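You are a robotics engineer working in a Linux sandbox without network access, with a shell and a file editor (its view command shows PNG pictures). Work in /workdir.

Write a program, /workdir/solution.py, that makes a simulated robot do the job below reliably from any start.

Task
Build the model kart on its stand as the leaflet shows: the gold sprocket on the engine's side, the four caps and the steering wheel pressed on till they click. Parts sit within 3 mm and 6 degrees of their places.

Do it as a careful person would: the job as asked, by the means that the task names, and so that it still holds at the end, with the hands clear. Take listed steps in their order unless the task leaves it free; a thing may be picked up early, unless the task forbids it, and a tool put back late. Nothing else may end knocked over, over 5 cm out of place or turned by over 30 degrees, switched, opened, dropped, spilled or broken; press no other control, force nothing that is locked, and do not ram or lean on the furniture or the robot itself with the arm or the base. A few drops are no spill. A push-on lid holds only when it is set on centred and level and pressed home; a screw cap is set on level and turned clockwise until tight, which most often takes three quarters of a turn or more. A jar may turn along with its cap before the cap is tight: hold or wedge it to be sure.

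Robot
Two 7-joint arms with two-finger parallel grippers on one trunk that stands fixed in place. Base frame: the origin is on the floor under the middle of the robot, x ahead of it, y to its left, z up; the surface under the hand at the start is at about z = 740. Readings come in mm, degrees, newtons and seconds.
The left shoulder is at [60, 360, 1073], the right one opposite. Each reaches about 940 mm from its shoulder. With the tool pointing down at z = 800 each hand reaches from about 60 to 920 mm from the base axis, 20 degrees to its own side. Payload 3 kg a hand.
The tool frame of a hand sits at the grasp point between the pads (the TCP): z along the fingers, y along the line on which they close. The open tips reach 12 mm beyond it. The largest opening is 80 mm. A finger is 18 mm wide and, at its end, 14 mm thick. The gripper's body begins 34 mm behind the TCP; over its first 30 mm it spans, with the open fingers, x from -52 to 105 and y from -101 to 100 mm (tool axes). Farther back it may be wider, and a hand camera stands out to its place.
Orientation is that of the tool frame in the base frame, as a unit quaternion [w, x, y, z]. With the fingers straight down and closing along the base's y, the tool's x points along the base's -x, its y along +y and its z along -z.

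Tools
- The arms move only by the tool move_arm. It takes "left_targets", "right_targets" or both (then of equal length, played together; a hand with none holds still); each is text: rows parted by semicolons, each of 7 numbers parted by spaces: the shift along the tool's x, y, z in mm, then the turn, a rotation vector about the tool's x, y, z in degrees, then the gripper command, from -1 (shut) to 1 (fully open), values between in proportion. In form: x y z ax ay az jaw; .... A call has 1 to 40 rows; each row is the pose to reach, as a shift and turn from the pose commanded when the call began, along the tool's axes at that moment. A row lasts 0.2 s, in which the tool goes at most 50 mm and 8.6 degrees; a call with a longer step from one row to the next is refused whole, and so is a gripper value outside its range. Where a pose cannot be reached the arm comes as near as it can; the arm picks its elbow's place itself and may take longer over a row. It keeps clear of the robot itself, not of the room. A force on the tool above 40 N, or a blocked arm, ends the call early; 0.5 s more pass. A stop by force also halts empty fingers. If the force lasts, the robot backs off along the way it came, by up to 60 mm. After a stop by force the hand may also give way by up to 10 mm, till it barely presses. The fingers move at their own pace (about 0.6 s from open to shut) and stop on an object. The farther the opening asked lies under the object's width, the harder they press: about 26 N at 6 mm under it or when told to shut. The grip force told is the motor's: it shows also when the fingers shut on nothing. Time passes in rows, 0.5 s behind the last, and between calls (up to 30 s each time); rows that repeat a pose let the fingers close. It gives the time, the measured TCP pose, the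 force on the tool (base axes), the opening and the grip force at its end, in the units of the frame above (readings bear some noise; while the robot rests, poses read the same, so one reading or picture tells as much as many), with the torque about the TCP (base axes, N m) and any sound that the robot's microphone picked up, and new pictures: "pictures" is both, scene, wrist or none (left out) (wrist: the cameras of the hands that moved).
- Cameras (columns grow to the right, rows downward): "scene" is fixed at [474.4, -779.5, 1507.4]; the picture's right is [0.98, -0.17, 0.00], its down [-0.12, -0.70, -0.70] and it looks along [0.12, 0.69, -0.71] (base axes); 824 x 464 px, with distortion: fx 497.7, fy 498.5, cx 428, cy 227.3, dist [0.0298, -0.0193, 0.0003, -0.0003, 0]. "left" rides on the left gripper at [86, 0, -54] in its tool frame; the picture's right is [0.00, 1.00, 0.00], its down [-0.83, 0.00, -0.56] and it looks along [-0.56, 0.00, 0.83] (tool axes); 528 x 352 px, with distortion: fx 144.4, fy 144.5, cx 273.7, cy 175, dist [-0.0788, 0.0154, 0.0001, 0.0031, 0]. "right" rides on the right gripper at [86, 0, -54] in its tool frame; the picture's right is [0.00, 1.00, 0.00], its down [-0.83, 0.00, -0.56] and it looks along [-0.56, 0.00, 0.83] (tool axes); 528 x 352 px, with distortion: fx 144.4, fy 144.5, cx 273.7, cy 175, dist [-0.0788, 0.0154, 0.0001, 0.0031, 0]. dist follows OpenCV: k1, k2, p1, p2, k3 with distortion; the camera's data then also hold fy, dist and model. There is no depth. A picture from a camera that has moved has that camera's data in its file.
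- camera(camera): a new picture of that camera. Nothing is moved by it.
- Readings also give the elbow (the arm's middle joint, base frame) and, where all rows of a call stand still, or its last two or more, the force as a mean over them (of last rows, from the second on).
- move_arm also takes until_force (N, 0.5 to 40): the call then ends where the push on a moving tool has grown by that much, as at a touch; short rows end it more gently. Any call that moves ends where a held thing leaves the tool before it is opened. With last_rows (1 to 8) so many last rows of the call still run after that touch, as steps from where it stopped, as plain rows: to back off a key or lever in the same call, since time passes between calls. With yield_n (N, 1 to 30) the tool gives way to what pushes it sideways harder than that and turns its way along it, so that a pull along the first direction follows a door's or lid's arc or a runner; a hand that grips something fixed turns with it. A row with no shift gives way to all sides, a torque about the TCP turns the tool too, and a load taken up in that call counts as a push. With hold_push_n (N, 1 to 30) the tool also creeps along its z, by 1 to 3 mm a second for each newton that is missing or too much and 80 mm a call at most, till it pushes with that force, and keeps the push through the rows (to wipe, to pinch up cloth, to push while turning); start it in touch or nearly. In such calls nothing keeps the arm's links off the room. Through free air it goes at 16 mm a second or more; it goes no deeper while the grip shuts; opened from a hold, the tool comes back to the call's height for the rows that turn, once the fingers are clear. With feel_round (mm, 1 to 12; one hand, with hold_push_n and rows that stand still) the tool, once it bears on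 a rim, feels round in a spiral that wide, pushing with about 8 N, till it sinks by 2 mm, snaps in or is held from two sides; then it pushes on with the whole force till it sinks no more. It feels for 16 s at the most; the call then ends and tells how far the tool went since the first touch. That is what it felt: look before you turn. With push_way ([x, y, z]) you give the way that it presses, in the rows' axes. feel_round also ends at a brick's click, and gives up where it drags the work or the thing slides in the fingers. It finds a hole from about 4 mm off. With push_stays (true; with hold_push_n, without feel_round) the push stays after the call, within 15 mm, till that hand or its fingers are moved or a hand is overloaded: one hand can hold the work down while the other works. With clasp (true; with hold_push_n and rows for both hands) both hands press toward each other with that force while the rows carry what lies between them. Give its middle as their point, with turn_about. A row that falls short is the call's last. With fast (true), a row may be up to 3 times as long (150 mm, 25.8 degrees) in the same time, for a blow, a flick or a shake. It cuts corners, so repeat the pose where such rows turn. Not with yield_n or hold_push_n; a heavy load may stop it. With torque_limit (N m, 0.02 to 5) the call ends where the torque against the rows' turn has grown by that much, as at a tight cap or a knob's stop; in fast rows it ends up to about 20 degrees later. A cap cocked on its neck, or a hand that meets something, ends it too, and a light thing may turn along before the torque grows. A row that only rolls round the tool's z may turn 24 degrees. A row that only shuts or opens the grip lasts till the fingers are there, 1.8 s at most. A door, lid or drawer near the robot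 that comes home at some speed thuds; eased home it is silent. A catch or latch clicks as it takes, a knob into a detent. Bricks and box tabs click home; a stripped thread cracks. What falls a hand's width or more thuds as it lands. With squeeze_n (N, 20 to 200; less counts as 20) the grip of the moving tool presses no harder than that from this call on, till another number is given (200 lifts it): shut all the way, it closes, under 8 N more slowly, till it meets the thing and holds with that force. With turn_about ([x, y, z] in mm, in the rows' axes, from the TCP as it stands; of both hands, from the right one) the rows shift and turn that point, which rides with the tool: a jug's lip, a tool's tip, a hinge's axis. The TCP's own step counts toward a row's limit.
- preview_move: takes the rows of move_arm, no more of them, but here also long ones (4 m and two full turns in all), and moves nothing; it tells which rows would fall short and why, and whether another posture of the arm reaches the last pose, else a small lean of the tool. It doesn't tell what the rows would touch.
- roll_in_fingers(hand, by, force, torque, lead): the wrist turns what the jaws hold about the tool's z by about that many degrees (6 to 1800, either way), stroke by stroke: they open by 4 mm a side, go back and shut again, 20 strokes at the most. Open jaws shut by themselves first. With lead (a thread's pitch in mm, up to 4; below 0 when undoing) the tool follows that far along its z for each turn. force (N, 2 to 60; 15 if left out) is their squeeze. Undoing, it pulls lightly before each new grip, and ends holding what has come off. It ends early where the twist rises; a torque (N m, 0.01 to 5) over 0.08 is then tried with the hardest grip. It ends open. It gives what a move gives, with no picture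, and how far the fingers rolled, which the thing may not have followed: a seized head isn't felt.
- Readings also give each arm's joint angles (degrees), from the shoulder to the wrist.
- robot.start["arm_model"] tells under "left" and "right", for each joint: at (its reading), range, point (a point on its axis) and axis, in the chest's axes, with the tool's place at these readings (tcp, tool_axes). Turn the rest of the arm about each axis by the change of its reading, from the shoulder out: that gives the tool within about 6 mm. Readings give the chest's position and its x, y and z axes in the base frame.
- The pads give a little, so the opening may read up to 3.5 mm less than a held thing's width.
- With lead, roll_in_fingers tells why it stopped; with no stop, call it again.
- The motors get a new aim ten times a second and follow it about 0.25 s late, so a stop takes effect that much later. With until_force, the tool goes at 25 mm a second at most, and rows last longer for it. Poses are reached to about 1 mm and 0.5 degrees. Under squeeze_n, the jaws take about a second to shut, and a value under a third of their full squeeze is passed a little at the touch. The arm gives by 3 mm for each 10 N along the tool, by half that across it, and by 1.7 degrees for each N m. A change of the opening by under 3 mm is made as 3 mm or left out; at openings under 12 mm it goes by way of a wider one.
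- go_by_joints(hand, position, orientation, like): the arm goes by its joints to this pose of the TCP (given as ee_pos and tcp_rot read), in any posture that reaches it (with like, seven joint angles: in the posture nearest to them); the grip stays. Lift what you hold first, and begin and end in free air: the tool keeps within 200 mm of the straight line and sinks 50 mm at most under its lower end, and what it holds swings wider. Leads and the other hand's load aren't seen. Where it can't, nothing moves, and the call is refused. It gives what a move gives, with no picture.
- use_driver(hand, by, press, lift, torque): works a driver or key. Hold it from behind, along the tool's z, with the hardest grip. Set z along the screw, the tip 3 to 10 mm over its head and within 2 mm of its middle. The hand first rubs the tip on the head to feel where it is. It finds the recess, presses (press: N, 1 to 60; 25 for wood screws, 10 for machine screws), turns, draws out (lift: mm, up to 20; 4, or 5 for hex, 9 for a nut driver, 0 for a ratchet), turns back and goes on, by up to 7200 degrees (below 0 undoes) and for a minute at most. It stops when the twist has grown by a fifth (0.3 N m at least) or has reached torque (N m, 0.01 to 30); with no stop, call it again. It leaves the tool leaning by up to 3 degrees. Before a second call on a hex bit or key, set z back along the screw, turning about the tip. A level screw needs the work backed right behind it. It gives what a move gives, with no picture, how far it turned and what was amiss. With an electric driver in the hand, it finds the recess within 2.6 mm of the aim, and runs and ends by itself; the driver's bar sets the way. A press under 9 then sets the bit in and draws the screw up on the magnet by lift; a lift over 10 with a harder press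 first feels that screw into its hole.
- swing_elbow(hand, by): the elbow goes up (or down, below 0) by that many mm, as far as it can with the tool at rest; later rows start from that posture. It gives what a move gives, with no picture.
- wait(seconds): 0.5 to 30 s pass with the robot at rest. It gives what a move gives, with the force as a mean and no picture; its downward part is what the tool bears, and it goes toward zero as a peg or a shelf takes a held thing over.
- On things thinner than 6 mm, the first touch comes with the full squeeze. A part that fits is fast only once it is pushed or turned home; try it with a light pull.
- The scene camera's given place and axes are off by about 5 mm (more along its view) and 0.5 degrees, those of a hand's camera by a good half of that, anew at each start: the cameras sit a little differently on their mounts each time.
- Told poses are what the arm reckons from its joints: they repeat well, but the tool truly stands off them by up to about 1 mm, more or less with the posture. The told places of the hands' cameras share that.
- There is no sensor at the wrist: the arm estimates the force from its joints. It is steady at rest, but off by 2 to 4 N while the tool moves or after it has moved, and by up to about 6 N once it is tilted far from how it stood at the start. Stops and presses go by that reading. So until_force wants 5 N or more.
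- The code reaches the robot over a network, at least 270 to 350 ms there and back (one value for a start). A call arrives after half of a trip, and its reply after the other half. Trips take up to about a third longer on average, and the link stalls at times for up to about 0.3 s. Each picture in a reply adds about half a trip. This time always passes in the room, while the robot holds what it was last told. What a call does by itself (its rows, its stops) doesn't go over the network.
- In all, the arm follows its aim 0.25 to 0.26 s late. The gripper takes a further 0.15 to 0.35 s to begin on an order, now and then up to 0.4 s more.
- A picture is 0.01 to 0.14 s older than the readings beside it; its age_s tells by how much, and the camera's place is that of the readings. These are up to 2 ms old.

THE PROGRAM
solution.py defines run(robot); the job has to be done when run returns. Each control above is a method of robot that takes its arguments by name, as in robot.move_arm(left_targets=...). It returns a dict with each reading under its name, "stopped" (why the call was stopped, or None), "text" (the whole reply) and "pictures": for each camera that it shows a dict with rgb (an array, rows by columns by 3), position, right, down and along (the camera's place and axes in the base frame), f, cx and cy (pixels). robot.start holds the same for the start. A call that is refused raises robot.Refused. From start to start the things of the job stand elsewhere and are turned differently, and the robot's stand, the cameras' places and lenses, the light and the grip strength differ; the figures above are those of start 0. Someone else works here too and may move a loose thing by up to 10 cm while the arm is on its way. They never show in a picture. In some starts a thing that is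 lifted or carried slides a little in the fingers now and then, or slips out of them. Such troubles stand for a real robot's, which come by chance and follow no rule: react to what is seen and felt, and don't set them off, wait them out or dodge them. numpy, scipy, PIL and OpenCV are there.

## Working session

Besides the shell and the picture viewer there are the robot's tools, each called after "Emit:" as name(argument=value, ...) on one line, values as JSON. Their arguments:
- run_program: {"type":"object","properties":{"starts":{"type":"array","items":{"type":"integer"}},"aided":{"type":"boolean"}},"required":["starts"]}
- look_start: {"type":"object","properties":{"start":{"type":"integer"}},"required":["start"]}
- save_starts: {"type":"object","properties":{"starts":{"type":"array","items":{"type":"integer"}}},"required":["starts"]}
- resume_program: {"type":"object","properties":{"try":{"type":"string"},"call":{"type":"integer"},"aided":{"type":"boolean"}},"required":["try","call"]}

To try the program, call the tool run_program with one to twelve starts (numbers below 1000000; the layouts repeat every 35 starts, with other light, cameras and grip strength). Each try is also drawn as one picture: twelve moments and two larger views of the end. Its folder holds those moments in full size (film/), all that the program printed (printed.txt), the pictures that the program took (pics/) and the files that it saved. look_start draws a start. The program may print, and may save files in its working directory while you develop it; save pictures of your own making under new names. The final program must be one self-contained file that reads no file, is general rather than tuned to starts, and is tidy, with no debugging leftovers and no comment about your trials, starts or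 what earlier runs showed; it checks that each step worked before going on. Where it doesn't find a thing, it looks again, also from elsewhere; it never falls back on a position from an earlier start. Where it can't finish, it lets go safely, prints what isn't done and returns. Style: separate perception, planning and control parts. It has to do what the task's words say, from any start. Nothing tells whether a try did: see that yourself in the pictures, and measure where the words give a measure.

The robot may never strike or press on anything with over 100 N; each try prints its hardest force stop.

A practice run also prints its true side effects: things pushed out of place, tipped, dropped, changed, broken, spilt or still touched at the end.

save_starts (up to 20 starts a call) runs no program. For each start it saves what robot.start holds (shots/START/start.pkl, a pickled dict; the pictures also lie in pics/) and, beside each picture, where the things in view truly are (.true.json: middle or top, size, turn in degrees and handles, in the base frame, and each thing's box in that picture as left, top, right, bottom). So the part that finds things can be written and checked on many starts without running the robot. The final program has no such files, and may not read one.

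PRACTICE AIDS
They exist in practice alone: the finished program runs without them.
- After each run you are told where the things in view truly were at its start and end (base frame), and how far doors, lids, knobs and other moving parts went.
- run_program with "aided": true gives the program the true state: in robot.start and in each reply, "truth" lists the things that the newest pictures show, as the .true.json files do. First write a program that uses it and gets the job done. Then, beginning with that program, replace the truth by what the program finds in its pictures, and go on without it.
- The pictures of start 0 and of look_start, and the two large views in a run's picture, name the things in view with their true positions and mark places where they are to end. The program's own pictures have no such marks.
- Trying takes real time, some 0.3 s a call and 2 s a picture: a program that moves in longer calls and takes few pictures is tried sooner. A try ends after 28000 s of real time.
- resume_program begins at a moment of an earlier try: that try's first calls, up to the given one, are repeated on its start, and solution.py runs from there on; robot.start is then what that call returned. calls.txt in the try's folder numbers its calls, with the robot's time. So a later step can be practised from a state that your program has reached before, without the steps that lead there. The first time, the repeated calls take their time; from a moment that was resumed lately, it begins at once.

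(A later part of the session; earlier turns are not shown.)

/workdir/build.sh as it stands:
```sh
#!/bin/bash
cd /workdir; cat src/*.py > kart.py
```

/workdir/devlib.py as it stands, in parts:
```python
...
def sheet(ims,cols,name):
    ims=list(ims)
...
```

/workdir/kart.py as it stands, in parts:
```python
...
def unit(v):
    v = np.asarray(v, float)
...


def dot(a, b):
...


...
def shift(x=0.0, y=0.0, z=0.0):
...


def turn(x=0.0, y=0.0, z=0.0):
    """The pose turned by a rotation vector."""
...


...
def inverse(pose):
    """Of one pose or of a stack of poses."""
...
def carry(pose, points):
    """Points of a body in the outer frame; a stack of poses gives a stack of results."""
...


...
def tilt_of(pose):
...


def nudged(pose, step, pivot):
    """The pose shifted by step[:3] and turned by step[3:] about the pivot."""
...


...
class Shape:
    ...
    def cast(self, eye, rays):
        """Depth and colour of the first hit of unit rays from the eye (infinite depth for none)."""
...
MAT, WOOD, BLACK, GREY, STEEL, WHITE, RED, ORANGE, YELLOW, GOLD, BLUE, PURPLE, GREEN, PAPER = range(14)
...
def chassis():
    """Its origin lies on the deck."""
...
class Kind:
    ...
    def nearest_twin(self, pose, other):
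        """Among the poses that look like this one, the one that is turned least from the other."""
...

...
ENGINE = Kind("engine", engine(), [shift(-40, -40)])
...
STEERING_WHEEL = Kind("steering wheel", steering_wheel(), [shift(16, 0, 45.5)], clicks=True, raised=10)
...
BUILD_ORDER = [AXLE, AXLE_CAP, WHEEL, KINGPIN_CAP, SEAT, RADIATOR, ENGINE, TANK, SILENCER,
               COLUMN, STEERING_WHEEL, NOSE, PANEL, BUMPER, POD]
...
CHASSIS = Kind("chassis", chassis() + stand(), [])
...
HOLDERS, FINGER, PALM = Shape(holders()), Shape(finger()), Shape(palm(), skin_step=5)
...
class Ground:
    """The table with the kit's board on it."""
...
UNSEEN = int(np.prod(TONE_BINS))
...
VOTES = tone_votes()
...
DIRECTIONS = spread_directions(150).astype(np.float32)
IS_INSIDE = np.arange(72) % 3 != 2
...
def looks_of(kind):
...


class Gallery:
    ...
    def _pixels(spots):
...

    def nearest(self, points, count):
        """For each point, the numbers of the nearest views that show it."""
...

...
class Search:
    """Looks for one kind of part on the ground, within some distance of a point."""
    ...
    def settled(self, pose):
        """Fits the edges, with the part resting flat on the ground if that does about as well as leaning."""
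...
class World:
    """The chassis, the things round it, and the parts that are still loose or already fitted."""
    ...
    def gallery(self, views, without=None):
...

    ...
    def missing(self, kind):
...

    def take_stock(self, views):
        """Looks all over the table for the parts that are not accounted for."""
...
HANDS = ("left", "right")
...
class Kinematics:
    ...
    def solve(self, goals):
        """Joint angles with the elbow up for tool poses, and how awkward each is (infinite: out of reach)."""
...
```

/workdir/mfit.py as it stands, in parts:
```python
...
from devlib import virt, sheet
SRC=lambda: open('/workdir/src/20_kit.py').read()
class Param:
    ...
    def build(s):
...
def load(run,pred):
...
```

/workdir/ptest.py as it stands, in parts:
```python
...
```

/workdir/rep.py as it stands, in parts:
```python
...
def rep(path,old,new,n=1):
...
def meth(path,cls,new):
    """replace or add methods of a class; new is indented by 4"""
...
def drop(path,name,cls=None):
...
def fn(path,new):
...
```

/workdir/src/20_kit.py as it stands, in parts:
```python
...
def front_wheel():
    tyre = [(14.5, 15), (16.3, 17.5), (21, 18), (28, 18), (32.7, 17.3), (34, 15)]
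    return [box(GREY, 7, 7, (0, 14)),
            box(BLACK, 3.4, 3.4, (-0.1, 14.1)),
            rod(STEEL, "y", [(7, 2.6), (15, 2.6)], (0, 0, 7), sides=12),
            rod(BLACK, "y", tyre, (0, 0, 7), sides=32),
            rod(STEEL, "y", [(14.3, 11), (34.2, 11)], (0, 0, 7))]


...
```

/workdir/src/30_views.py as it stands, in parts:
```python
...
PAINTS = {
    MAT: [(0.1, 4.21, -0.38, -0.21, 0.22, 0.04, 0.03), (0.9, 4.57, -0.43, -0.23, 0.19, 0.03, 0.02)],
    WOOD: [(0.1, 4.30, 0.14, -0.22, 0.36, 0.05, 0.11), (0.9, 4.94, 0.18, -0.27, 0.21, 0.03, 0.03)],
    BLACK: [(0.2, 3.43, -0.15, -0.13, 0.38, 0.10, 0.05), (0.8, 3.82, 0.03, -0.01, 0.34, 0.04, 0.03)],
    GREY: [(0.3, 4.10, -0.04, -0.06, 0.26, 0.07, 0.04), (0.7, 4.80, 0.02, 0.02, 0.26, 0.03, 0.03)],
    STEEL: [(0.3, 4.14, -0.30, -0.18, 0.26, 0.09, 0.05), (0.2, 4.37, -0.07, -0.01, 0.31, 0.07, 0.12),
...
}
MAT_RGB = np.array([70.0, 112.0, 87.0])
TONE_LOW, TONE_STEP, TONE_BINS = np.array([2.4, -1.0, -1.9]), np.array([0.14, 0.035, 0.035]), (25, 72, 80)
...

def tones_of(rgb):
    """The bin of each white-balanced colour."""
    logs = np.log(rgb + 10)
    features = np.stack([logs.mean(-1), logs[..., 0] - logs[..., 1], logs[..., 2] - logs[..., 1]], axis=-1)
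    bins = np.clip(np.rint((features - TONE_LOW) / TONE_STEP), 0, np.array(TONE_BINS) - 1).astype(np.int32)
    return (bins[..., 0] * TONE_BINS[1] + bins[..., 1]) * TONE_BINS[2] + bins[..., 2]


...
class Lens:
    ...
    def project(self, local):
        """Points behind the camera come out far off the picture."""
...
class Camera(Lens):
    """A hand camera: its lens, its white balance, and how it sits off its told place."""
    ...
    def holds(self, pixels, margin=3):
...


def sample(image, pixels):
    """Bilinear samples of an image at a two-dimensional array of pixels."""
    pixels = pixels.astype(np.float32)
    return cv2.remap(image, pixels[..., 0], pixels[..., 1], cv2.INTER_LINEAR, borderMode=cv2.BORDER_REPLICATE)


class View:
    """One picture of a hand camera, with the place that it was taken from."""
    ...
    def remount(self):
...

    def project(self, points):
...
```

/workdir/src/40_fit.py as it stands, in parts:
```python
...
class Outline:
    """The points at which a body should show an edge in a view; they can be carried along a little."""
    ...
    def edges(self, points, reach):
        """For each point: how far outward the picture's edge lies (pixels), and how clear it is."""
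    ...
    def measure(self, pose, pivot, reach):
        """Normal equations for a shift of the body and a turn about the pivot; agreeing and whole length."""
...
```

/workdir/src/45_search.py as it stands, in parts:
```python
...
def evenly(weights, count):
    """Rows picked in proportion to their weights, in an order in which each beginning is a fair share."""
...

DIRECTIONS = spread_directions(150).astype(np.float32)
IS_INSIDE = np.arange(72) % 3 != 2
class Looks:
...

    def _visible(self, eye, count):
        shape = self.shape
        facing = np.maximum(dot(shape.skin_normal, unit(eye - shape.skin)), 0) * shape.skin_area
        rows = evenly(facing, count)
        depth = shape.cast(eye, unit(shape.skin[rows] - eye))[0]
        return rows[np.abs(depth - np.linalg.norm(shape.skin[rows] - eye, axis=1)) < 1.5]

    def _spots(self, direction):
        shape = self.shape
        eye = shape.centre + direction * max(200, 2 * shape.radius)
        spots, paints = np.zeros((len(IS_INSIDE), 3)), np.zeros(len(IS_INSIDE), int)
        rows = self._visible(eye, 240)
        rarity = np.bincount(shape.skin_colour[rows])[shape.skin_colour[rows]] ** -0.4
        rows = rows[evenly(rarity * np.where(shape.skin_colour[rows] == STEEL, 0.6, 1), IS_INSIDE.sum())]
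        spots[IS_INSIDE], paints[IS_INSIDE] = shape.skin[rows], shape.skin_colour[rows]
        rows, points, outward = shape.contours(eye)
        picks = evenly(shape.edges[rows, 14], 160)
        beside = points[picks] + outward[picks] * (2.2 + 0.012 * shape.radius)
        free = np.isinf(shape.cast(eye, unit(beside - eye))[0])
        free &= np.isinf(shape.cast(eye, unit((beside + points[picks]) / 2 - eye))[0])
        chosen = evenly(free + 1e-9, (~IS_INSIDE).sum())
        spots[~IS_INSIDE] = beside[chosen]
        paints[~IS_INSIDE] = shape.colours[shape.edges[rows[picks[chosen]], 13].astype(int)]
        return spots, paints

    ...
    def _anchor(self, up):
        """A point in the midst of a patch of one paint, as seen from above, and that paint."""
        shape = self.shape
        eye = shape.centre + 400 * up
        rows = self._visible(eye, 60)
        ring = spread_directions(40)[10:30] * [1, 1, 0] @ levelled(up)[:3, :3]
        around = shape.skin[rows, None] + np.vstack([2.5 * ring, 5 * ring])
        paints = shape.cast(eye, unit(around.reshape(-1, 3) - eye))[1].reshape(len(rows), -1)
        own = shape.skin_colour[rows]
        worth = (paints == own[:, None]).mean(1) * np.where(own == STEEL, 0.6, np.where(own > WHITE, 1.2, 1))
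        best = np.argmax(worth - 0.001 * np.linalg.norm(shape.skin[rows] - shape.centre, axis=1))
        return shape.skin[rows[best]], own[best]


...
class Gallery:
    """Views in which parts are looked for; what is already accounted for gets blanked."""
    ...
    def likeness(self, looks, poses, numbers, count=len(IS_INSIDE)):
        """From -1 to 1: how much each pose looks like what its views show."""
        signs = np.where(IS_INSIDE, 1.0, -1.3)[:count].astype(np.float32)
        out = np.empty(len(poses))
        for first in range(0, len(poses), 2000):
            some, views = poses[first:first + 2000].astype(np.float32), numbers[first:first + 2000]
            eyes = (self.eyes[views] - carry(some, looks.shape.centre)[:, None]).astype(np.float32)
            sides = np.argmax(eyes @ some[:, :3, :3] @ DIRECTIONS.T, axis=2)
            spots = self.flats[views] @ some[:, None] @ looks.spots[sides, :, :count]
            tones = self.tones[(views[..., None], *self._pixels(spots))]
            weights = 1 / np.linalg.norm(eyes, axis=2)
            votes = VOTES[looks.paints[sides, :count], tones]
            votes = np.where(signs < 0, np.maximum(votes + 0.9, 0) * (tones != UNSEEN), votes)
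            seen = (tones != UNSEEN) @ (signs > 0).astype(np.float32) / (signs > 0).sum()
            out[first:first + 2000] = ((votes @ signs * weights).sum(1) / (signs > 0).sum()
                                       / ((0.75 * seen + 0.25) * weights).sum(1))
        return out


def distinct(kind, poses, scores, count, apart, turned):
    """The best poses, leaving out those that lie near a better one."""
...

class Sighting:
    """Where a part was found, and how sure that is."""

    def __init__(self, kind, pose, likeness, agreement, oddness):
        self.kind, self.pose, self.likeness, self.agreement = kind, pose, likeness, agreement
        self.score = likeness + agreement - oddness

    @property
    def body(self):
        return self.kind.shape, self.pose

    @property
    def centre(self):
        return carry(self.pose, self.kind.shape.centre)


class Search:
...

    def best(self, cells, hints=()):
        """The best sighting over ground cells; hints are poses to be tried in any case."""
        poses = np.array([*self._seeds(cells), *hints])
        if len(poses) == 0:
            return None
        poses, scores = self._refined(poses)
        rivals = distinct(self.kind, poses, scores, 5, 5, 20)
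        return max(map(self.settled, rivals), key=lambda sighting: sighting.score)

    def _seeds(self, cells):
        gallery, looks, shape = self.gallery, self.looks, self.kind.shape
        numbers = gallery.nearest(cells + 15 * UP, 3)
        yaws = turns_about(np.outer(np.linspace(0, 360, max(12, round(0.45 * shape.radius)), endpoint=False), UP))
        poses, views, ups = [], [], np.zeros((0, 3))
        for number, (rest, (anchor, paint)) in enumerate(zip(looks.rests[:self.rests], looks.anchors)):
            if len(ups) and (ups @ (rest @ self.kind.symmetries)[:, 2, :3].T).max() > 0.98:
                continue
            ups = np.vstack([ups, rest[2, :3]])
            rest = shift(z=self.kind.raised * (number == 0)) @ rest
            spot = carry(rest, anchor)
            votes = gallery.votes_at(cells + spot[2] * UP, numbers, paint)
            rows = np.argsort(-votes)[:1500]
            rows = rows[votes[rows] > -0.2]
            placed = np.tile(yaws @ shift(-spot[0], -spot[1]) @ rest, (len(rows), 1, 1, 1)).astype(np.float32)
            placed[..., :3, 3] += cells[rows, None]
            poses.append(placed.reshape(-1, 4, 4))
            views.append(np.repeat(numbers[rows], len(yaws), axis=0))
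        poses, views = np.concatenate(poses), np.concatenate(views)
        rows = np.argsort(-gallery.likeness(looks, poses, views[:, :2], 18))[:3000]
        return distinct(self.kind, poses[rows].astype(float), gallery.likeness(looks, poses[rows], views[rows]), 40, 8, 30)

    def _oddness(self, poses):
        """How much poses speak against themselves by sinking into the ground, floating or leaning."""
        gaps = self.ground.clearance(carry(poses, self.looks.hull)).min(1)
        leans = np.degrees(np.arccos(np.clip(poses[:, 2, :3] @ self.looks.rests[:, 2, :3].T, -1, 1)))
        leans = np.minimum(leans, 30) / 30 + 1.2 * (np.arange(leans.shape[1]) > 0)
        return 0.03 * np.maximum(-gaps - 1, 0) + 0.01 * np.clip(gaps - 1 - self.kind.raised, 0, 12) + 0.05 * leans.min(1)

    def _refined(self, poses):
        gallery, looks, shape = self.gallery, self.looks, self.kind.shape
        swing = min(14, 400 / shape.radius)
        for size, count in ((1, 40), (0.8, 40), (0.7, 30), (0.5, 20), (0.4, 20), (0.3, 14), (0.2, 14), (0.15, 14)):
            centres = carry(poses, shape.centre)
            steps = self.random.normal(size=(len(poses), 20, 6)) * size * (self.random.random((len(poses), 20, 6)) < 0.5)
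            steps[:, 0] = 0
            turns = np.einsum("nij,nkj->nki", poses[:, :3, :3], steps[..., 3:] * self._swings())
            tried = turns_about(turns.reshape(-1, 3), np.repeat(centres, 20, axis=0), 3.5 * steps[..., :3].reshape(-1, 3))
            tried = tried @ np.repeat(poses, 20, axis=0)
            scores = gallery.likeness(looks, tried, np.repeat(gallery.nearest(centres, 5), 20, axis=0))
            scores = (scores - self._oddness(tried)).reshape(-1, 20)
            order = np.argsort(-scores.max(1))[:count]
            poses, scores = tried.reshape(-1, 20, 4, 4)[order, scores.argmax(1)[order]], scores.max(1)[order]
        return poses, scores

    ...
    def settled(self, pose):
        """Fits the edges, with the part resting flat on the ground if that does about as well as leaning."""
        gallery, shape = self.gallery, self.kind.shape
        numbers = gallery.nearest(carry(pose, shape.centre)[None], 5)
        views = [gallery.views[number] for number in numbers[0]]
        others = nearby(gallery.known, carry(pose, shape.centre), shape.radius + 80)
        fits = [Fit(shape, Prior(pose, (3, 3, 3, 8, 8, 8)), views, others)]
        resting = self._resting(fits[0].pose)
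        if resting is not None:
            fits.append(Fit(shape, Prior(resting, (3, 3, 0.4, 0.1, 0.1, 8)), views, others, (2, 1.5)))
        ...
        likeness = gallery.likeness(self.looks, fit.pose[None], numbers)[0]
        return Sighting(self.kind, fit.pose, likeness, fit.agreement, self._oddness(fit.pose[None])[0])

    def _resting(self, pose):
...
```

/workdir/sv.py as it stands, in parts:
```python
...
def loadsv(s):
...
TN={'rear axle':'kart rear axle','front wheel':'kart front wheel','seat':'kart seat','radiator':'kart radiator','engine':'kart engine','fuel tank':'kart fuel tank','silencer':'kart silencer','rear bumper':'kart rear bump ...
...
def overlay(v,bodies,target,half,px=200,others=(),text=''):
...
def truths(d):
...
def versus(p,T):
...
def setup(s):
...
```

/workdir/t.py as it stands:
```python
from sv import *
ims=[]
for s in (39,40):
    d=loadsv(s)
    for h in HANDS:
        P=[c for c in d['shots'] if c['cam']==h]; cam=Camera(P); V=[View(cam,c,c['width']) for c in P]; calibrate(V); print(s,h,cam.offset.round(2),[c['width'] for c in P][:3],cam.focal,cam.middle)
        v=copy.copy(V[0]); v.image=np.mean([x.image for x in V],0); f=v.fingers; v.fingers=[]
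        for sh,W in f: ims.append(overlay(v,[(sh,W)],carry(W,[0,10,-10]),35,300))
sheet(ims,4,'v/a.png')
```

View /workdir/v/a.png

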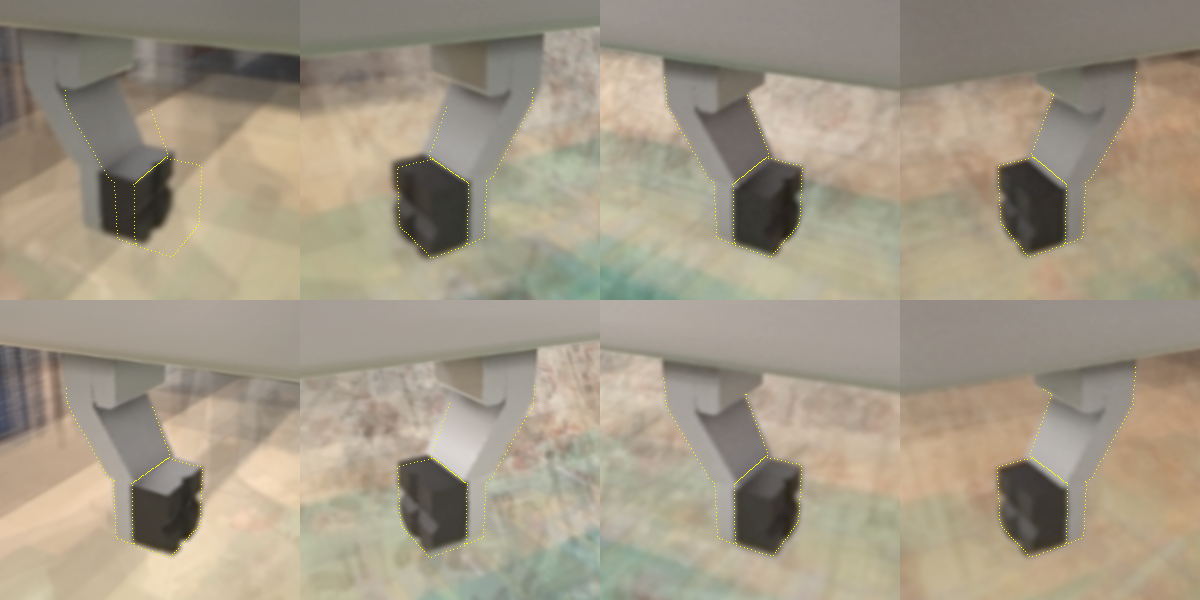

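```bash
cd /workdir; export OMP_NUM_THREADS=1 OPENBLAS_NUM_THREADS=1
python - <<'E'
from rep import *
fn('40_fit.py','''
def rough_offset(view):
    """The shift of a camera off its told place that puts the fingers' outlines on the strongest edges."""
    outlines = [(Outline(view, shape, pose), pose) for shape, pose in view.fingers]
    local = np.vstack([carry(inverse(view.told) @ pose, outline.own_points) for outline, pose in outlines])
    normals = np.vstack([outline.normals for outline, _ in outlines])
    shifts = np.array(list(itertools.product(np.arange(-12, 12.1, 1), repeat=3)))
    pixels = view.camera.project(local - shifts[:, None])
    steps = np.linalg.norm(sample(view.image, pixels + 1.2 * normals) - sample(view.image, pixels - 1.2 * normals), axis=2)
    return shifts[np.argmax(np.minimum(steps, 60).mean(1))]


def calibrate(views, chassis_pose=None):
    """Corrects a camera's mount by the fingers in its views and, once that is known, by the chassis."""
    camera = views[0].camera
    still = copy.copy(views[0])
    still.image = np.mean([view.image for view in views], axis=0)
    if chassis_pose is None:
        camera.offset[:3] = rough_offset(still)
    firmness = np.diag(1 / np.array([4, 4, 4, 0.35, 0.35, 0.35, 5, 5, 5, 5, 5, 5]) ** 2)
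    for reach in (2.5, 2.5, 2, 2, 1.5, 1.5, 1.5):
        matrix, vector = firmness.copy(), -firmness @ np.r_[camera.offset, np.zeros(6)]
        terms = [(still, *finger) for finger in still.fingers]
        terms += [(view, CHASSIS.shape, chassis_pose) for view in views
                  if chassis_pose is not None and np.linalg.norm(view.eye - chassis_pose[:3, 3]) < 330]
        for view, shape, pose in terms:
            view.remount()
            outline = Outline(view, shape, pose, () if shape is FINGER else view.fingers, 300)
            own_matrix, own_vector, _ = outline.measure(pose, view.eye, reach)
            link = np.c_[-np.kron(np.eye(2), view.pose[:3, :3]), np.eye(6)]
            link[:3, 9:] = np.radians(np.cross(np.eye(3), view.eye - pose[:3, 3])).T
            link[:, 6:] *= shape is not FINGER
            weight = 2.0 if shape is FINGER else 0.15
            matrix += weight * link.T @ own_matrix @ link
            vector += weight * link.T @ own_vector
        step = 1.2 * np.linalg.solve(matrix, vector)
        camera.offset = camera.offset + step[:6]
        if chassis_pose is not None:
            chassis_pose = nudged(chassis_pose, step[6:], chassis_pose[:3, 3])
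    for view in views:
        view.remount()
''')
rep('40_fit.py',"np.arange(-12, 12.1, 1), repeat=3","np.arange(-12, 12.1, 1.5), repeat=3")
meth('45_search.py','Search','''
    def best(self, cells, hints=()):
        """The best sighting over ground cells; hints are poses to be tried in any case."""
        poses = np.array([*self._seeds(cells), *hints])
        if len(poses) == 0:
            return None
        poses, scores = self._refined(poses)
        upright = (poses[:, None] @ self.kind.symmetries[:2])[..., 2, 2].max(1) > 0.9
        rivals = [*distinct(self.kind, poses[upright], scores[upright], 2, 5, 20),
                  *distinct(self.kind, poses[~upright], scores[~upright], 3, 5, 20)]
        return max(map(self.settled, rivals), key=lambda sighting: sighting.score)
''')
rep('45_search.py',"""            order = np.argsort(-scores.max(1))[:count]
""","""            order = np.argsort(-scores.max(1) - 0.1 * (poses[:, 2, 2] > 0.9))[:count]
""")
rep('45_search.py',"""        return distinct(self.kind, poses[rows].astype(float), gallery.likeness(looks, poses[rows], views[rows]), 40, 8, 30)
""","""        poses = poses[rows].astype(float)
        scores = gallery.likeness(looks, poses, views[rows]) + 0.1 * (poses[:, 2, 2] > 0.9)
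        return distinct(self.kind, poses, scores, 40, 8, 30)
""")
E
./build.sh; python t.py; python ptest.py 39 35 36 & python ptest.py 37 38 40 > /tmp/o2; wait; cat /tmp/o2
```

```text
added rough_offset
39 left [-0.08  1.27 10.17 -0.17 -0.    0.12] [80.1, 80.1, 80.1] [144.4 144.5] [273.7 175. ]
39 right [-1.36 -1.36 -4.04 -0.09 -0.06 -0.31] [80.1, 80.1, 80.1] [144.4 144.5] [273.7 175. ]
40 left [-1.1   0.38  4.07 -0.03 -0.06  0.08] [79.9, 79.9, 79.9] [144.4 144.5] [273.7 175. ]
40 right [ 3.64 -1.   -4.54 -0.14 -0.05 -0.26] [79.9, 79.9, 79.9] [144.4 144.5] [273.7 175. ]
39 t 4 17 [745.6 -66.6 767.3] [-1.000e-02  1.000e-02 -9.005e+01] (array([ 986., -182.]), np.float64(0.0)) missing ['radiator', 'silencer'] min 0.78
    rear axle 0.90 0.45 0.47 [792. 135. 769.] tilt 0 (array([1.7, 0.1, 0. ]), [793.0, 135.0, 770.0], 0)
    number panel 0.98 0.39 0.60 [ 716. -333.  777.] tilt 0 (array([0.6, 0.6, 0. ]), [715.0, -333.0, 777.0], 0)
    seat 0.97 0.40 0.62 [931. 209. 772.] tilt 19 (array([2.1, 1. , 1.2]), [932.0, 210.0, 773.0], 18)
    engine 0.80 0.34 0.46 [828. 259. 775.] tilt 0 (array([3.2, 0.1, 0. ]), [829.0, 259.0, 772.0], 0)
    fuel tank 0.98 0.44 0.54 [ 884. -363.  766.] tilt 0 (array([1.1, 2.2, 0. ]), [884.0, -362.0, 766.0], 0)
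    front wheel 1.11 0.49 0.67 [ 851. -286.  769.] tilt 92 (array([ 1.3, 66.3, 85.2]), [850.0, -285.0, 769.0], 3)
    steering wheel 0.98 0.23 0.75 [ 624. -360.  775.] tilt 0 None
    steering column 0.78 0.30 0.47 [ 782. -337.  777.] tilt 0 (array([1.2, 0.1, 0. ]), [781.0, -336.0, 776.0], 0)
    kingpin cap 0.97 0.52 0.54 [ 624. -279.  757.] tilt 79 (array([182.8,   0. ,  78.8]), [807.0, -277.0, 756.0], 0)
    kingpin cap 0.89 0.44 0.56 [ 807. -278.  755.] tilt 94 (array([ 1.4,  0. , 94. ]), [807.0, -277.0, 756.0], 0)
    axle cap 1.28 0.62 0.65 [589. 221. 757.] tilt 0 (array([89.1,  3.8,  0. ]), [583.0, 132.0, 756.0], 0)
35 t 3 14 [694.5  34.2 766.9] [ 1.700e-01  6.000e-02 -9.005e+01] (array([925.,  74.]), np.float64(2.0)) missing ['rear axle', 'seat', 'silencer', 'steering column'] min 0.83
    engine 0.88 0.41 0.48 [732. 313. 775.] tilt 0 (array([2.9, 0.7, 0. ]), [732.0, 312.0, 772.0], 0)
    front wheel 1.03 0.47 0.61 [ 829. -199.  767.] tilt 77 (array([ 0.9,  6.7, 76.7]), [829.0, -199.0, 768.0], 0)
    steering wheel 0.83 0.12 0.71 [ 572. -260.  774.] tilt 0 None
    radiator 0.86 0.38 0.48 [613. 360. 776.] tilt 0 (array([1.8, 1.1, 0. ]), [613.0, 359.0, 775.0], 0)
    kingpin cap 1.01 0.59 0.47 [ 772. -179.  757.] tilt 90 (array([48.1,  0. , 90. ]), [724.0, -175.0, 756.0], 0)
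    axle cap 1.24 0.71 0.66 [565. 425. 755.] tilt 165 (array([408.1,  46.3, 138.6]), [521.0, 19.0, 753.0], 26)
36 t 3 13 [644.2  82.9 767.1] [ 1.900e-01  9.000e-02 -9.008e+01] (array([852., 103.]), np.float64(-5.0)) missing ['silencer', 'steering wheel'] min 0.80
    rear bumper 0.91 0.33 0.60 [671. 521. 759.] tilt 12 (array([1.3, 0. , 0.4]), [671.0, 522.0, 760.0], 12)
    nose cone 1.42 0.75 0.66 [ 753. -285.  762.] tilt 0 (array([2.9, 0.6, 0. ]), [754.0, -283.0, 761.0], 0)
    side pod 0.88 0.39 0.54 [463. 245. 759.] tilt 178 (array([  6.5, 179.8, 172.7]), [465.0, 245.0, 753.0], 5)
    number panel 0.98 0.35 0.63 [ 614. -194.  778.] tilt 0 (array([1.8, 1.5, 0. ]), [614.0, -192.0, 777.0], 0)
    engine 0.85 0.36 0.48 [687. 396. 775.] tilt 0 (array([3.2, 0. , 0. ]), [687.0, 397.0, 772.0], 0)
    front wheel 0.90 0.47 0.48 [ 749. -137.  770.] tilt 141 (array([ 2.3,  3.3, 36.1]), [750.0, -135.0, 769.0], 3)
    steering column 0.80 0.36 0.45 [ 652. -248.  777.] tilt 0 (array([2. , 0.6, 0. ]), [653.0, -247.0, 776.0], 0)
    radiator 0.90 0.38 0.52 [571. 385. 777.] tilt 0 (array([1.8, 0.3, 0. ]), [571.0, 386.0, 775.0], 0)
    kingpin cap 0.94 0.49 0.57 [757. -14. 755.] tilt 90 (array([ 2.3,  0. , 90. ]), [758.0, -13.0, 756.0], 0)
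    kingpin cap 0.87 0.53 0.46 [ 704. -146.  755.] tilt 87 (array([143.8,   0. ,  87.1]), [758.0, -13.0, 756.0], 0)
37 t 4 18 [693.2  33.9 766.8] [ 1.000e-02 -8.000e-02 -8.999e+01] (array([891., -26.]), np.float64(-2.0)) missing ['rear axle', 'silencer', 'steering wheel'] min 0.79
    nose cone 1.39 0.71 0.71 [ 681. -405.  759.] tilt 12 (array([2.8, 0.3, 0.8]), [683.0, -403.0, 758.0], 11)
    engine 0.92 0.40 0.52 [720. 323. 775.] tilt 0 (array([3. , 0.2, 0.1]), [720.0, 323.0, 772.0], 0)
    front wheel 1.17 0.51 0.71 [ 799. -145.  769.] tilt 90 (array([ 3. , 58.6, 89.5]), [801.0, -143.0, 768.0], 0)
    steering column 0.79 0.37 0.43 [ 698. -249.  776.] tilt 0 (array([2.4, 3.6, 0. ]), [700.0, -248.0, 776.0], 0)
    kingpin cap 1.01 0.35 0.66 [ 650. -309.  757.] tilt 0 (array([2.9, 0. , 0. ]), [652.0, -307.0, 756.0], 0)
    kingpin cap 0.98 0.56 0.47 [ 616. -276.  757.] tilt 90 (array([ 3.2,  0. , 90. ]), [618.0, -274.0, 756.0], 0)
38 t 3 13 [594.5 -15.4 766.9] [ 1.400e-01  4.000e-02 -8.996e+01] (array([792., -45.]), np.float64(1.0)) missing ['silencer', 'steering column'] min 0.87
    engine 0.87 0.38 0.48 [603. 317. 775.] tilt 0 (array([3. , 0.7, 0. ]), [604.0, 316.0, 772.0], 0)
    kingpin cap 0.99 0.35 0.64 [ 611. -220.  756.] tilt 0 (array([0.5, 0. , 0. ]), [611.0, -220.0, 756.0], 0)
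    kingpin cap 0.95 0.26 0.69 [ 721. -243.  756.] tilt 0 (array([112.6,   0. ,   0. ]), [611.0, -220.0, 756.0], 0)
40 t 3 14 [645.  -66.9 767.2] [-1.300e-01  5.000e-02 -8.997e+01] (array([885.,  18.]), np.float64(5.0)) missing ['radiator', 'steering column'] min 0.74
    rear axle 0.99 0.44 0.57 [693. 135. 769.] tilt 0 (array([1.5, 0.1, 0. ]), [693.0, 135.0, 770.0], 0)
    engine 1.00 0.48 0.51 [704. 202. 775.] tilt 0 (array([3.2, 0.4, 0. ]), [705.0, 203.0, 772.0], 0)
    front wheel 1.02 0.47 0.60 [ 663. -286.  768.] tilt 92 (array([ 1.3, 58.5, 85.1]), [663.0, -285.0, 769.0], 3)
    steering wheel 0.74 0.13 0.61 [ 523. -361.  774.] tilt 0 (array([1., 8., 0.]), [523.0, -360.0, 775.0], 0)
    silencer 0.78 0.29 0.49 [580. 208. 766.] tilt 0 (array([0.3, 0.9, 0. ]), [580.0, 208.0, 766.0], 0)
    kingpin cap 0.98 0.51 0.58 [ 635. -332.  755.] tilt 98 (array([ 0.9,  0. , 97.7]), [635.0, -332.0, 756.0], 0)
```

```bash
cd /workdir; export OMP_NUM_THREADS=1 OPENBLAS_NUM_THREADS=1
sed -i 's/np.arange(-12, 12.1, 1.5), repeat=3/np.arange(-15, 15.1, 1.5), repeat=3/' src/40_fit.py; ./build.sh
cat > mkref.py <<'E'
from sv import *
import sys
for s in map(int,sys.argv[1:]):
    d,W,V=setup(s); T=truths(d); G=W.gallery(V); ref=[]
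    for k in BUILD_ORDER:
        for t in T:
            if t['name']==TN.get(k.name,k.name) and t['tilt']<4:
                p=shift(*t['centre'])@turn(z=t['yaw'])@shift(*-k.shape.centre)@shift(z=-3*(k is ENGINE)*-1); ref.append((k.name,Search(G,W.ground,k).settled(p).pose))
    if not any(n=='steering wheel' for n,_ in ref): ref.append(('steering wheel',Search(G,W.ground,STEERING_WHEEL).settled(W.ground.pose@shift(299,-123,-7)).pose))
    pickle.dump(dict(ref=ref,chassis=W.chassis,leaflet=W.leaflet,off={h:c.offset for h,c in W.cameras.items()}),open('v/r%d.pkl'%s,'wb'))
E
cat >> sv.py <<'E'
KIND={k.name:k for k in BUILD_ORDER}
def quick(s):
    d=loadsv(s); r=pickle.load(open('/workdir/v/r%d.pkl'%s,'rb')); W=World(); V=[]
    for h in HANDS:
        P=[c for c in d['shots'] if c['cam']==h]; W.cameras[h]=cam=Camera(P); cam.offset=r['off'][h]; V+=[View(cam,c,c['width']) for c in P]
    W.chassis=r['chassis']; W.ground=Ground(W.chassis); W.leaflet=r['leaflet']; return d,W,V,r
E
python mkref.py 35 36 37 38 39 40 & python mkref.py 41 42 43 44 45 46; wait
cat > diag.py <<'E'
from sv import *
from collections import defaultdict
N='MAT WOOD BLACK GREY STEEL WHITE RED ORANGE YELLOW GOLD BLUE PURPLE GREEN PAPER'.split()
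S=defaultdict(lambda:defaultdict(list))
for s in range(35,47):
    d,W,V,r=quick(s); G=W.gallery(V)
    for n,p in r['ref']:
        k=KIND[n]; L=looks_of(k); num=G.nearest(carry(p,k.shape.centre)[None],5); S[n]['like'].append(G.likeness(L,p[None],num)[0])
        for i in num[0]:
            side=np.argmax((G.eyes[i]-carry(p,k.shape.centre))@p[:3,:3]@DIRECTIONS.T); t=G.tones[(i,*G._pixels(G.flats[i]@p@L.spots[side]))]; v=VOTES[L.paints[side],t]
            for a,b,c,u in zip(L.paints[side],IS_INSIDE,v,t):
                if u!=UNSEEN: S[n][N[a] if b else N[a].lower()].append(c)
for n in S: print(n,'like',np.percentile(S[n]['like'],[0,50]).round(2),' '.join('%s %.2f(%d%%)'%(k,np.mean(v),100*len(v)/360/len(S[n]['like'])) for k,v in sorted(S[n].items()) if k!='like' and len(v)>8*len(S[n]['like'])))
E
python diag.py
```

```text
rear axle like [0.38 0.44] BLACK 0.63(36%) GOLD 0.48(9%) STEEL 0.47(14%) black -0.93(14%) gold -1.00(3%) steel -0.54(12%)
front wheel like [0.32 0.43] BLACK 0.67(40%) GREY 0.42(17%) STEEL 0.13(8%) black -0.89(20%) grey -0.94(8%) steel 0.05(3%)
kingpin cap like [0.21 0.29] YELLOW 0.27(66%) yellow -1.00(33%)
seat like [0.03 0.57] BLACK 0.54(65%) black -0.87(32%)
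radiator like [-0.02  0.37] BLUE 0.38(6%) GREY 0.35(51%) grey -0.95(27%)
engine like [0.18 0.35] BLACK 0.17(16%) GREEN 0.63(12%) RED 0.88(19%) STEEL 0.31(12%) WHITE -0.43(2%) black -0.90(5%) green -0.97(4%) red -0.96(5%) steel -0.62(17%)
fuel tank like [0.38 0.5 ] BLACK 0.42(12%) WHITE 0.56(53%) white -0.94(32%)
silencer like [-0.28  0.08] BLACK 0.10(24%) STEEL 0.30(37%) black -0.88(10%) steel -0.72(19%)
steering column like [0.31 0.37] GREY 0.40(39%) PURPLE 0.52(21%) STEEL 0.26(3%) grey -0.95(22%) purple -1.00(6%)
number panel like [0.36 0.43] RED 0.44(47%) YELLOW 0.45(18%) red -0.98(28%) yellow -1.00(3%)
rear bumper like [0.4  0.52] BLACK 0.55(64%) black -0.95(31%)
side pod like [0.61 0.77] RED 0.76(45%) WHITE 0.75(19%) red -1.00(32%)
steering wheel like [0.12 0.3 ] BLACK 0.39(35%) RED 0.54(11%) STEEL 0.32(10%) black -0.85(24%) steel 0.02(2%)
axle cap like [0.39 0.68] ORANGE 0.68(59%) orange -0.98(29%)
nose cone like [0.75 0.75] RED 0.86(51%) WHITE 0.48(12%) red -0.96(31%)
```

```bash
cd /workdir; export OMP_NUM_THREADS=1 OPENBLAS_NUM_THREADS=1
python - <<'E'
from rep import *
fn('30_views.py','''
def features_of(rgb):
    """Lightness, redness and blueness of white-balanced colours."""
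    logs = np.log(rgb + 10)
    return np.stack([logs.mean(-1), logs[..., 0] - logs[..., 1], logs[..., 2] - logs[..., 1]], axis=-1)


def tones_of(rgb):
    """The number of the bin that each colour falls in."""
    bins = np.clip(np.rint((features_of(rgb) - TONE_LOW) / TONE_STEP), 0, np.array(TONE_BINS) - 1).astype(np.int32)
    return (bins[..., 0] * TONE_BINS[1] + bins[..., 1]) * TONE_BINS[2] + bins[..., 2]


def tone_votes():
    """How much each tone speaks for each paint, pure or blurred into the ground: from -1 to 1; 0 if unseen."""
    features = (TONE_LOW + TONE_STEP * np.indices(TONE_BINS).reshape(3, -1).T).astype(np.float32)
    blurs = [(0.7, 0.0, MAT_RGB)] + [(0.05, part, rgb) for part in (0.12, 0.25, 0.4) for rgb in (MAT_RGB, WOOD_RGB)]
    chances = np.zeros((len(PAINTS), UNSEEN), np.float32)
    for paint, clouds in PAINTS.items():
        for (share, light, red, blue, *spread), (weight, part, ground) in itertools.product(clouds, blurs):
            rgb = np.exp(light - (red + blue) / 3 + np.array([red, 0, blue])) - 10
            middle, spread = features_of((1 - part) * rgb + part * ground), 1.15 * np.array(spread)
            off = ((features - middle.astype(np.float32)) / spread.astype(np.float32)) ** 2 @ np.ones(3, np.float32)
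            chances[paint] += share * weight / spread.prod() / (1 + off / 9) ** 6
    shares = np.array([1.0 if paint in (MAT, WOOD) else 0.03 for paint in PAINTS])
    rest = shares @ chances - shares[:, None] * chances + 0.3
    return np.pad((chances - rest) / (chances + rest), ((0, 0), (0, 1))).astype(np.float32)
''')
s=open('src/30_views.py').read(); i=s.index('def features_of'); f=s[i:].rstrip('\n'); s=s[:i].replace('def tones_of',f+'\n\n\ndef tones_of'); open('src/30_views.py','w').write(s)
rep('30_views.py',"MAT_RGB = np.array([70.0, 112.0, 87.0])","MAT_RGB, WOOD_RGB = np.array([70.0, 112.0, 87.0]), np.array([162.0, 134.0, 100.0])")
rep('45_search.py',"(2.2 + 0.012 * shape.radius)","(2.8 + 0.008 * shape.radius)")
rep('45_search.py',"np.maximum(dot(shape.skin_normal, unit(eye - shape.skin)), 0) * shape.skin_area","np.maximum(dot(shape.skin_normal, unit(eye - shape.skin)), 0) ** 1.5 * shape.skin_area")
rep('45_search.py',"np.maximum(votes + 0.9, 0)","np.maximum(votes + 0.8, 0)")
rep('45_search.py',"np.where(IS_INSIDE, 1.0, -1.3)","np.where(IS_INSIDE, 1.0, -1.1)")
E
./build.sh; python diag.py
```

```text
added features_of
rear axle like [0.66 0.68] BLACK 0.82(38%) GOLD 0.76(8%) STEEL 0.72(13%) black -0.87(13%) gold -0.99(4%) steel -0.57(13%)
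front wheel like [0.61 0.68] BLACK 0.86(38%) GREY 0.70(20%) STEEL 0.48(6%) black -0.82(20%) grey -0.88(8%) steel -0.08(3%)
kingpin cap like [0.67 0.75] YELLOW 0.73(66%) yellow -1.00(33%)
seat like [0.34 0.76] BLACK 0.76(65%) black -0.73(32%)
radiator like [0.37 0.7 ] BLUE 0.91(6%) GREY 0.67(51%) grey -0.91(27%)
engine like [0.37 0.53] BLACK 0.38(14%) GREEN 0.71(14%) RED 0.96(21%) STEEL 0.38(11%) WHITE -0.36(2%) black -0.87(6%) green -0.96(3%) red -0.96(5%) steel -0.62(16%)
fuel tank like [0.67 0.74] BLACK 0.65(12%) WHITE 0.78(53%) white -0.95(32%)
silencer like [0.28 0.48] BLACK 0.43(24%) STEEL 0.64(38%) black -0.73(10%) steel -0.77(19%)
steering column like [0.58 0.7 ] GREY 0.68(41%) PURPLE 0.90(18%) STEEL 0.69(4%) grey -0.93(23%) purple -0.99(6%)
number panel like [0.5  0.58] RED 0.56(46%) YELLOW 0.66(18%) red -0.97(28%) yellow -0.99(3%)
rear bumper like [0.7  0.76] BLACK 0.80(64%) black -0.88(31%)
side pod like [0.78 0.89] RED 0.91(47%) WHITE 0.82(17%) red -0.98(32%)
steering wheel like [0.49 0.61] BLACK 0.69(36%) RED 0.80(10%) STEEL 0.76(9%) black -0.76(24%) steel -0.43(3%)
axle cap like [0.7  0.81] ORANGE 0.84(59%) orange -0.94(29%)
nose cone like [0.72 0.81] RED 0.94(51%) WHITE 0.57(12%) red -0.84(30%)
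```

```bash
cd /workdir; export OMP_NUM_THREADS=1 OPENBLAS_NUM_THREADS=1
sed -i 's/+ 1.2 \* (np.arange(leans.shape\[1\]) > 0)/+ 1.5 * (np.arange(leans.shape[1]) > 0)/' src/45_search.py; ./build.sh
cat > ptest.py <<'E'
from sv import *
import sys,os
bad=[]
for s in map(int,sys.argv[2:]):
    t=time.time(); d,W,V=quick(s)[:3] if os.path.exists('v/r%d.pkl'%s) else setup(s); t1=time.time(); W.take_stock(V); T=truths(d); G=Gallery(V); msg=[]
    for p in W.loose:
        r=versus(p,T); twin=len(p.kind.places)>1 or p.kind is STEERING_WHEEL
        if (r is None or r[0]>25) and twin: wrong=tilt_of(p.kind.nearest_twin(p.pose,np.eye(4)))>5; e='?'
        else: wrong=r[0]>4.5 or r[1]>8 or r[2]>8; e=np.round(r[:3]).astype(int).tolist()
        if wrong or p.score<1.0:
            msg.append('%s %.2f+%.2f t%.0f %s'%(p.kind.name,p.likeness,p.agreement,tilt_of(p.pose),e if wrong else 'ok'))
            if wrong:
                for n in G.nearest(p.centre[None],2)[0]: bad.append(overlay(V[n],[p.body],p.centre,p.kind.shape.radius*1.2+4,170,text='%d %s'%(s,p.kind.name[-8:])))
    print(s,'%.0fs'%(time.time()-t1),'missing',[k.name for k in BUILD_ORDER if W.missing(k)],'; '.join(msg),flush=True)
    pickle.dump(dict(chassis=W.chassis,leaflet=W.leaflet,loose=[(p.kind.name,p.pose) for p in W.loose],off={h:c.offset for h,c in W.cameras.items()}),open('v/w%d.pkl'%s,'wb'))
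pickle.dump(bad,open('/tmp/bad%s.pkl'%sys.argv[1],'wb'))
E
cat > pt.sh <<'E'
#!/bin/bash
export OMP_NUM_THREADS=1 OPENBLAS_NUM_THREADS=1; cd /workdir; ./build.sh; a=(); b=(); i=0
for s in "$@"; do if ((i++%2)); then b+=($s); else a+=($s); fi; done
python ptest.py a ${a[@]} > /tmp/oa & python ptest.py b ${b[@]} > /tmp/ob; wait; cat /tmp/oa /tmp/ob | sort -n
python -c "
from sv import *
b=pickle.load(open('/tmp/bada.pkl','rb'))+pickle.load(open('/tmp/badb.pkl','rb'))
if b: sheet(b[:50],10,'v/a.png')"
E
chmod +x pt.sh; ./pt.sh $(seq 35 46)
```

```text
35 13s missing [] seat 0.36+0.62 t0 ok; silencer 0.48+0.40 t0 ok
36 13s missing [] front wheel 0.75+0.49 t76 [2, 8, 73]; silencer 0.44+0.35 t115 [5, 0, 30]; kingpin cap 0.82+0.45 t90 ?
37 11s missing [] silencer 0.44+0.51 t83 ok
38 11s missing [] engine 0.50+0.47 t0 ok; silencer 0.45+0.48 t0 ok
39 11s missing ['radiator'] silencer 0.57+0.37 t0 ok
40 11s missing [] front wheel 0.71+0.60 t162 [2, 2, 15]; steering column 0.58+0.41 t0 ok
41 10s missing [] engine 0.50+0.48 t0 ok; silencer 0.50+0.50 t83 ok; axle cap 0.80+0.58 t103 [2, 2, 65]
42 10s missing [] silencer 0.29+0.49 t0 ok
43 11s missing [] 
44 11s missing [] engine 0.36+0.43 t0 ok; silencer 0.48+0.39 t0 ok
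45 11s missing [] engine 0.50+0.42 t0 ok; front wheel 0.75+0.62 t91 [2, 69, 86]; silencer 0.46+0.47 t0 ok
46 11s missing [] 
```

View /workdir/v/a.png

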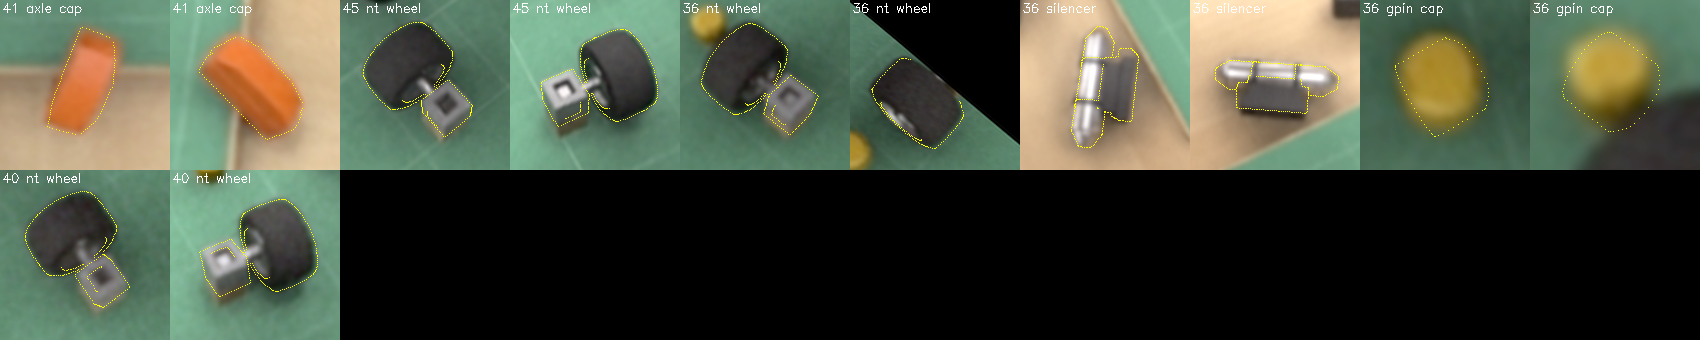

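```bash
cd /workdir; export OMP_NUM_THREADS=1 OPENBLAS_NUM_THREADS=1
python - <<'E'
from rep import *
rep('20_kit.py',"box(BLACK, 3.4, 3.4, (-0.1, 14.1))","box(STEEL, 3.4, 3.4, (-0.1, 14.1))")
rep('45_search.py',"rows = self._visible(eye, 240)","rows = visible_skin(shape, eye, 240)")
rep('45_search.py',"rows = self._visible(eye, 60)","rows = visible_skin(shape, eye, 60)")
drop('45_search.py','_visible','Looks')
rep('45_search.py','''DIRECTIONS = spread''','''def visible_skin(shape, eye, count):
    """Some of the skin points that an eye sees."""
    facing = np.maximum(dot(shape.skin_normal, unit(eye - shape.skin)), 0) ** 1.5 * shape.skin_area
    rows = evenly(facing, count)
    depth = shape.cast(eye, unit(shape.skin[rows] - eye))[0]
    return rows[np.abs(depth - np.linalg.norm(shape.skin[rows] - eye, axis=1)) < 1.5]


def shading(shape, pose, views):
    """From -1 to 1: how well the faces that look upward are the lighter ones of their paint."""
    lights, ups = [np.zeros(1)], [np.zeros(1)]
    for view in views:
        rows = visible_skin(shape, carry(inverse(pose), view.eye), 160)
        pixels = view.project(carry(pose, shape.skin[rows]))
        rgb, paints = sample(view.image, pixels[None])[0], shape.skin_colour[rows]
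        usable = view.camera.holds(pixels) & (VOTES[paints, tones_of(rgb)] > 0)
        for paint in np.unique(paints[usable]):
            chosen = usable & (paints == paint)
            light, up = features_of(rgb[chosen])[:, 0], shape.skin_normal[rows[chosen]] @ pose[2, :3]
            lights.append(light - light.mean())
            ups.append(up - up.mean())
    lights, ups = np.concatenate(lights), np.concatenate(ups)
    return lights @ ups / (np.linalg.norm(lights) * np.linalg.norm(ups) + 0.002 * len(ups))


DIRECTIONS = spread''')
meth('45_search.py','Sighting','''
    def __init__(self, kind, pose, score):
        self.kind, self.pose, self.score = kind, pose, score
''')
rep('45_search.py',"""        return Sighting(self.kind, fit.pose, likeness, fit.agreement, self._oddness(fit.pose[None])[0])
""","""        score = 0.7 * likeness + fit.agreement + 0.4 * shading(shape, fit.pose, views) - self._oddness(fit.pose[None])[0]
        return Sighting(self.kind, fit.pose, score)
""")
rep('/workdir/ptest.py',"'%s %.2f+%.2f t%.0f %s'%(p.kind.name,p.likeness,p.agreement,","'%s %.2f t%.0f %s'%(p.kind.name,p.score,")
E
./pt.sh $(seq 35 46)
```

```text
Traceback (most recent call last):
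  File "/workdir/ptest.py", line 5, in <module>
    t=time.time(); d,W,V=quick(s)[:3] if os.path.exists('v/r%d.pkl'%s) else setup(s); t1=time.time(); W.take_stock(V); T=truths(d); G=Gallery(V); msg=[]
                                                                                                      ~~~~~~~~~~~~^^^
  File "/workdir/kart.py", line 1215, in take_stock
    found = Search(gallery, self.ground, kind).best(cells)
  File "/workdir/kart.py", line 1051, in best
    return max(map(self.settled, rivals), key=lambda sighting: sighting.score)
  File "/workdir/kart.py", line 1117, in settled
    score = 0.7 * likeness + fit.agreement + 0.4 * shading(shape, fit.pose, views) - self._oddness(fit.pose[None])[0]
                                                   ~~~~~~~^^^^^^^^^^^^^^^^^^^^^^^^
  File "/workdir/kart.py", line 873, in shading
    rgb, paints = sample(view.image, pixels[None])[0], shape.skin_colour[rows]
                  ~~~~~~^^^^^^^^^^^^^^^^^^^^^^^^^^
  File "/workdir/kart.py", line 632, in sample
    return cv2.remap(image, pixels[..., 0], pixels[..., 1], cv2.INTER_LINEAR, borderMode=cv2.BORDER_REPLICATE)
           ~~~~~~~~~^^^^^^^^^^^^^^^^^^^^^^^^^^^^^^^^^^^^^^^^^^^^^^^^^^^^^^^^^^^^^^^^^^^^^^^^^^^^^^^^^^^^^^^^^^
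cv2.error: OpenCV(4.12.0) /io/opencv/modules/imgproc/src/imgwarp.cpp:1703: error: (-215:Assertion failed) !_map1.empty() in function 'remap'

Traceback (most recent call last):
  File "/workdir/ptest.py", line 5, in <module>
    t=time.time(); d,W,V=quick(s)[:3] if os.path.exists('v/r%d.pkl'%s) else setup(s); t1=time.time(); W.take_stock(V); T=truths(d); G=Gallery(V); msg=[]
                                                                                                      ~~~~~~~~~~~~^^^
  File "/workdir/kart.py", line 1215, in take_stock
    found = Search(gallery, self.ground, kind).best(cells)
  File "/workdir/kart.py", line 1051, in best
    return max(map(self.settled, rivals), key=lambda sighting: sighting.score)
  File "/workdir/kart.py", line 1117, in settled
    score = 0.7 * likeness + fit.agreement + 0.4 * shading(shape, fit.pose, views) - self._oddness(fit.pose[None])[0]
                                                   ~~~~~~~^^^^^^^^^^^^^^^^^^^^^^^^
  File "/workdir/kart.py", line 873, in shading
    rgb, paints = sample(view.image, pixels[None])[0], shape.skin_colour[rows]
                  ~~~~~~^^^^^^^^^^^^^^^^^^^^^^^^^^
  File "/workdir/kart.py", line 632, in sample
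    return cv2.remap(image, pixels[..., 0], pixels[..., 1], cv2.INTER_LINEAR, borderMode=cv2.BORDER_REPLICATE)
           ~~~~~~~~~^^^^^^^^^^^^^^^^^^^^^^^^^^^^^^^^^^^^^^^^^^^^^^^^^^^^^^^^^^^^^^^^^^^^^^^^^^^^^^^^^^^^^^^^^^
cv2.error: OpenCV(4.12.0) /io/opencv/modules/imgproc/src/imgwarp.cpp:1703: error: (-215:Assertion failed) !_map1.empty() in function 'remap'
```

```bash
cd /workdir; python - <<'E'
from rep import *
rep('30_views.py','''    pixels = pixels.astype(np.float32)
''','''    if pixels.size == 0:
        return np.zeros((*pixels.shape[:2], 3), np.float32)
    pixels = pixels.astype(np.float32)
''')
E
./pt.sh $(seq 35 46)
```

```text
35 14s missing [] engine 0.98 t0 ok; silencer 0.95 t0 ok
36 14s missing [] engine 1.00 t0 ok; silencer 0.73 t115 [5, 0, 30]
37 12s missing [] 
38 12s missing [] engine 0.99 t0 ok; front wheel 1.40 t91 [1, 48, 89]
39 12s missing [] silencer 0.97 t0 ok; radiator 0.89 t89 ok
40 12s missing [] steering column 0.98 t0 ok
41 11s missing [] engine 0.98 t0 ok; silencer 0.94 t83 ok; axle cap 1.34 t103 [2, 2, 65]
42 11s missing [] silencer 0.87 t0 ok
43 12s missing [] 
44 11s missing [] engine 0.87 t0 ok; silencer 0.93 t0 ok
45 11s missing [] engine 0.93 t0 ok
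46 11s missing [] 
```

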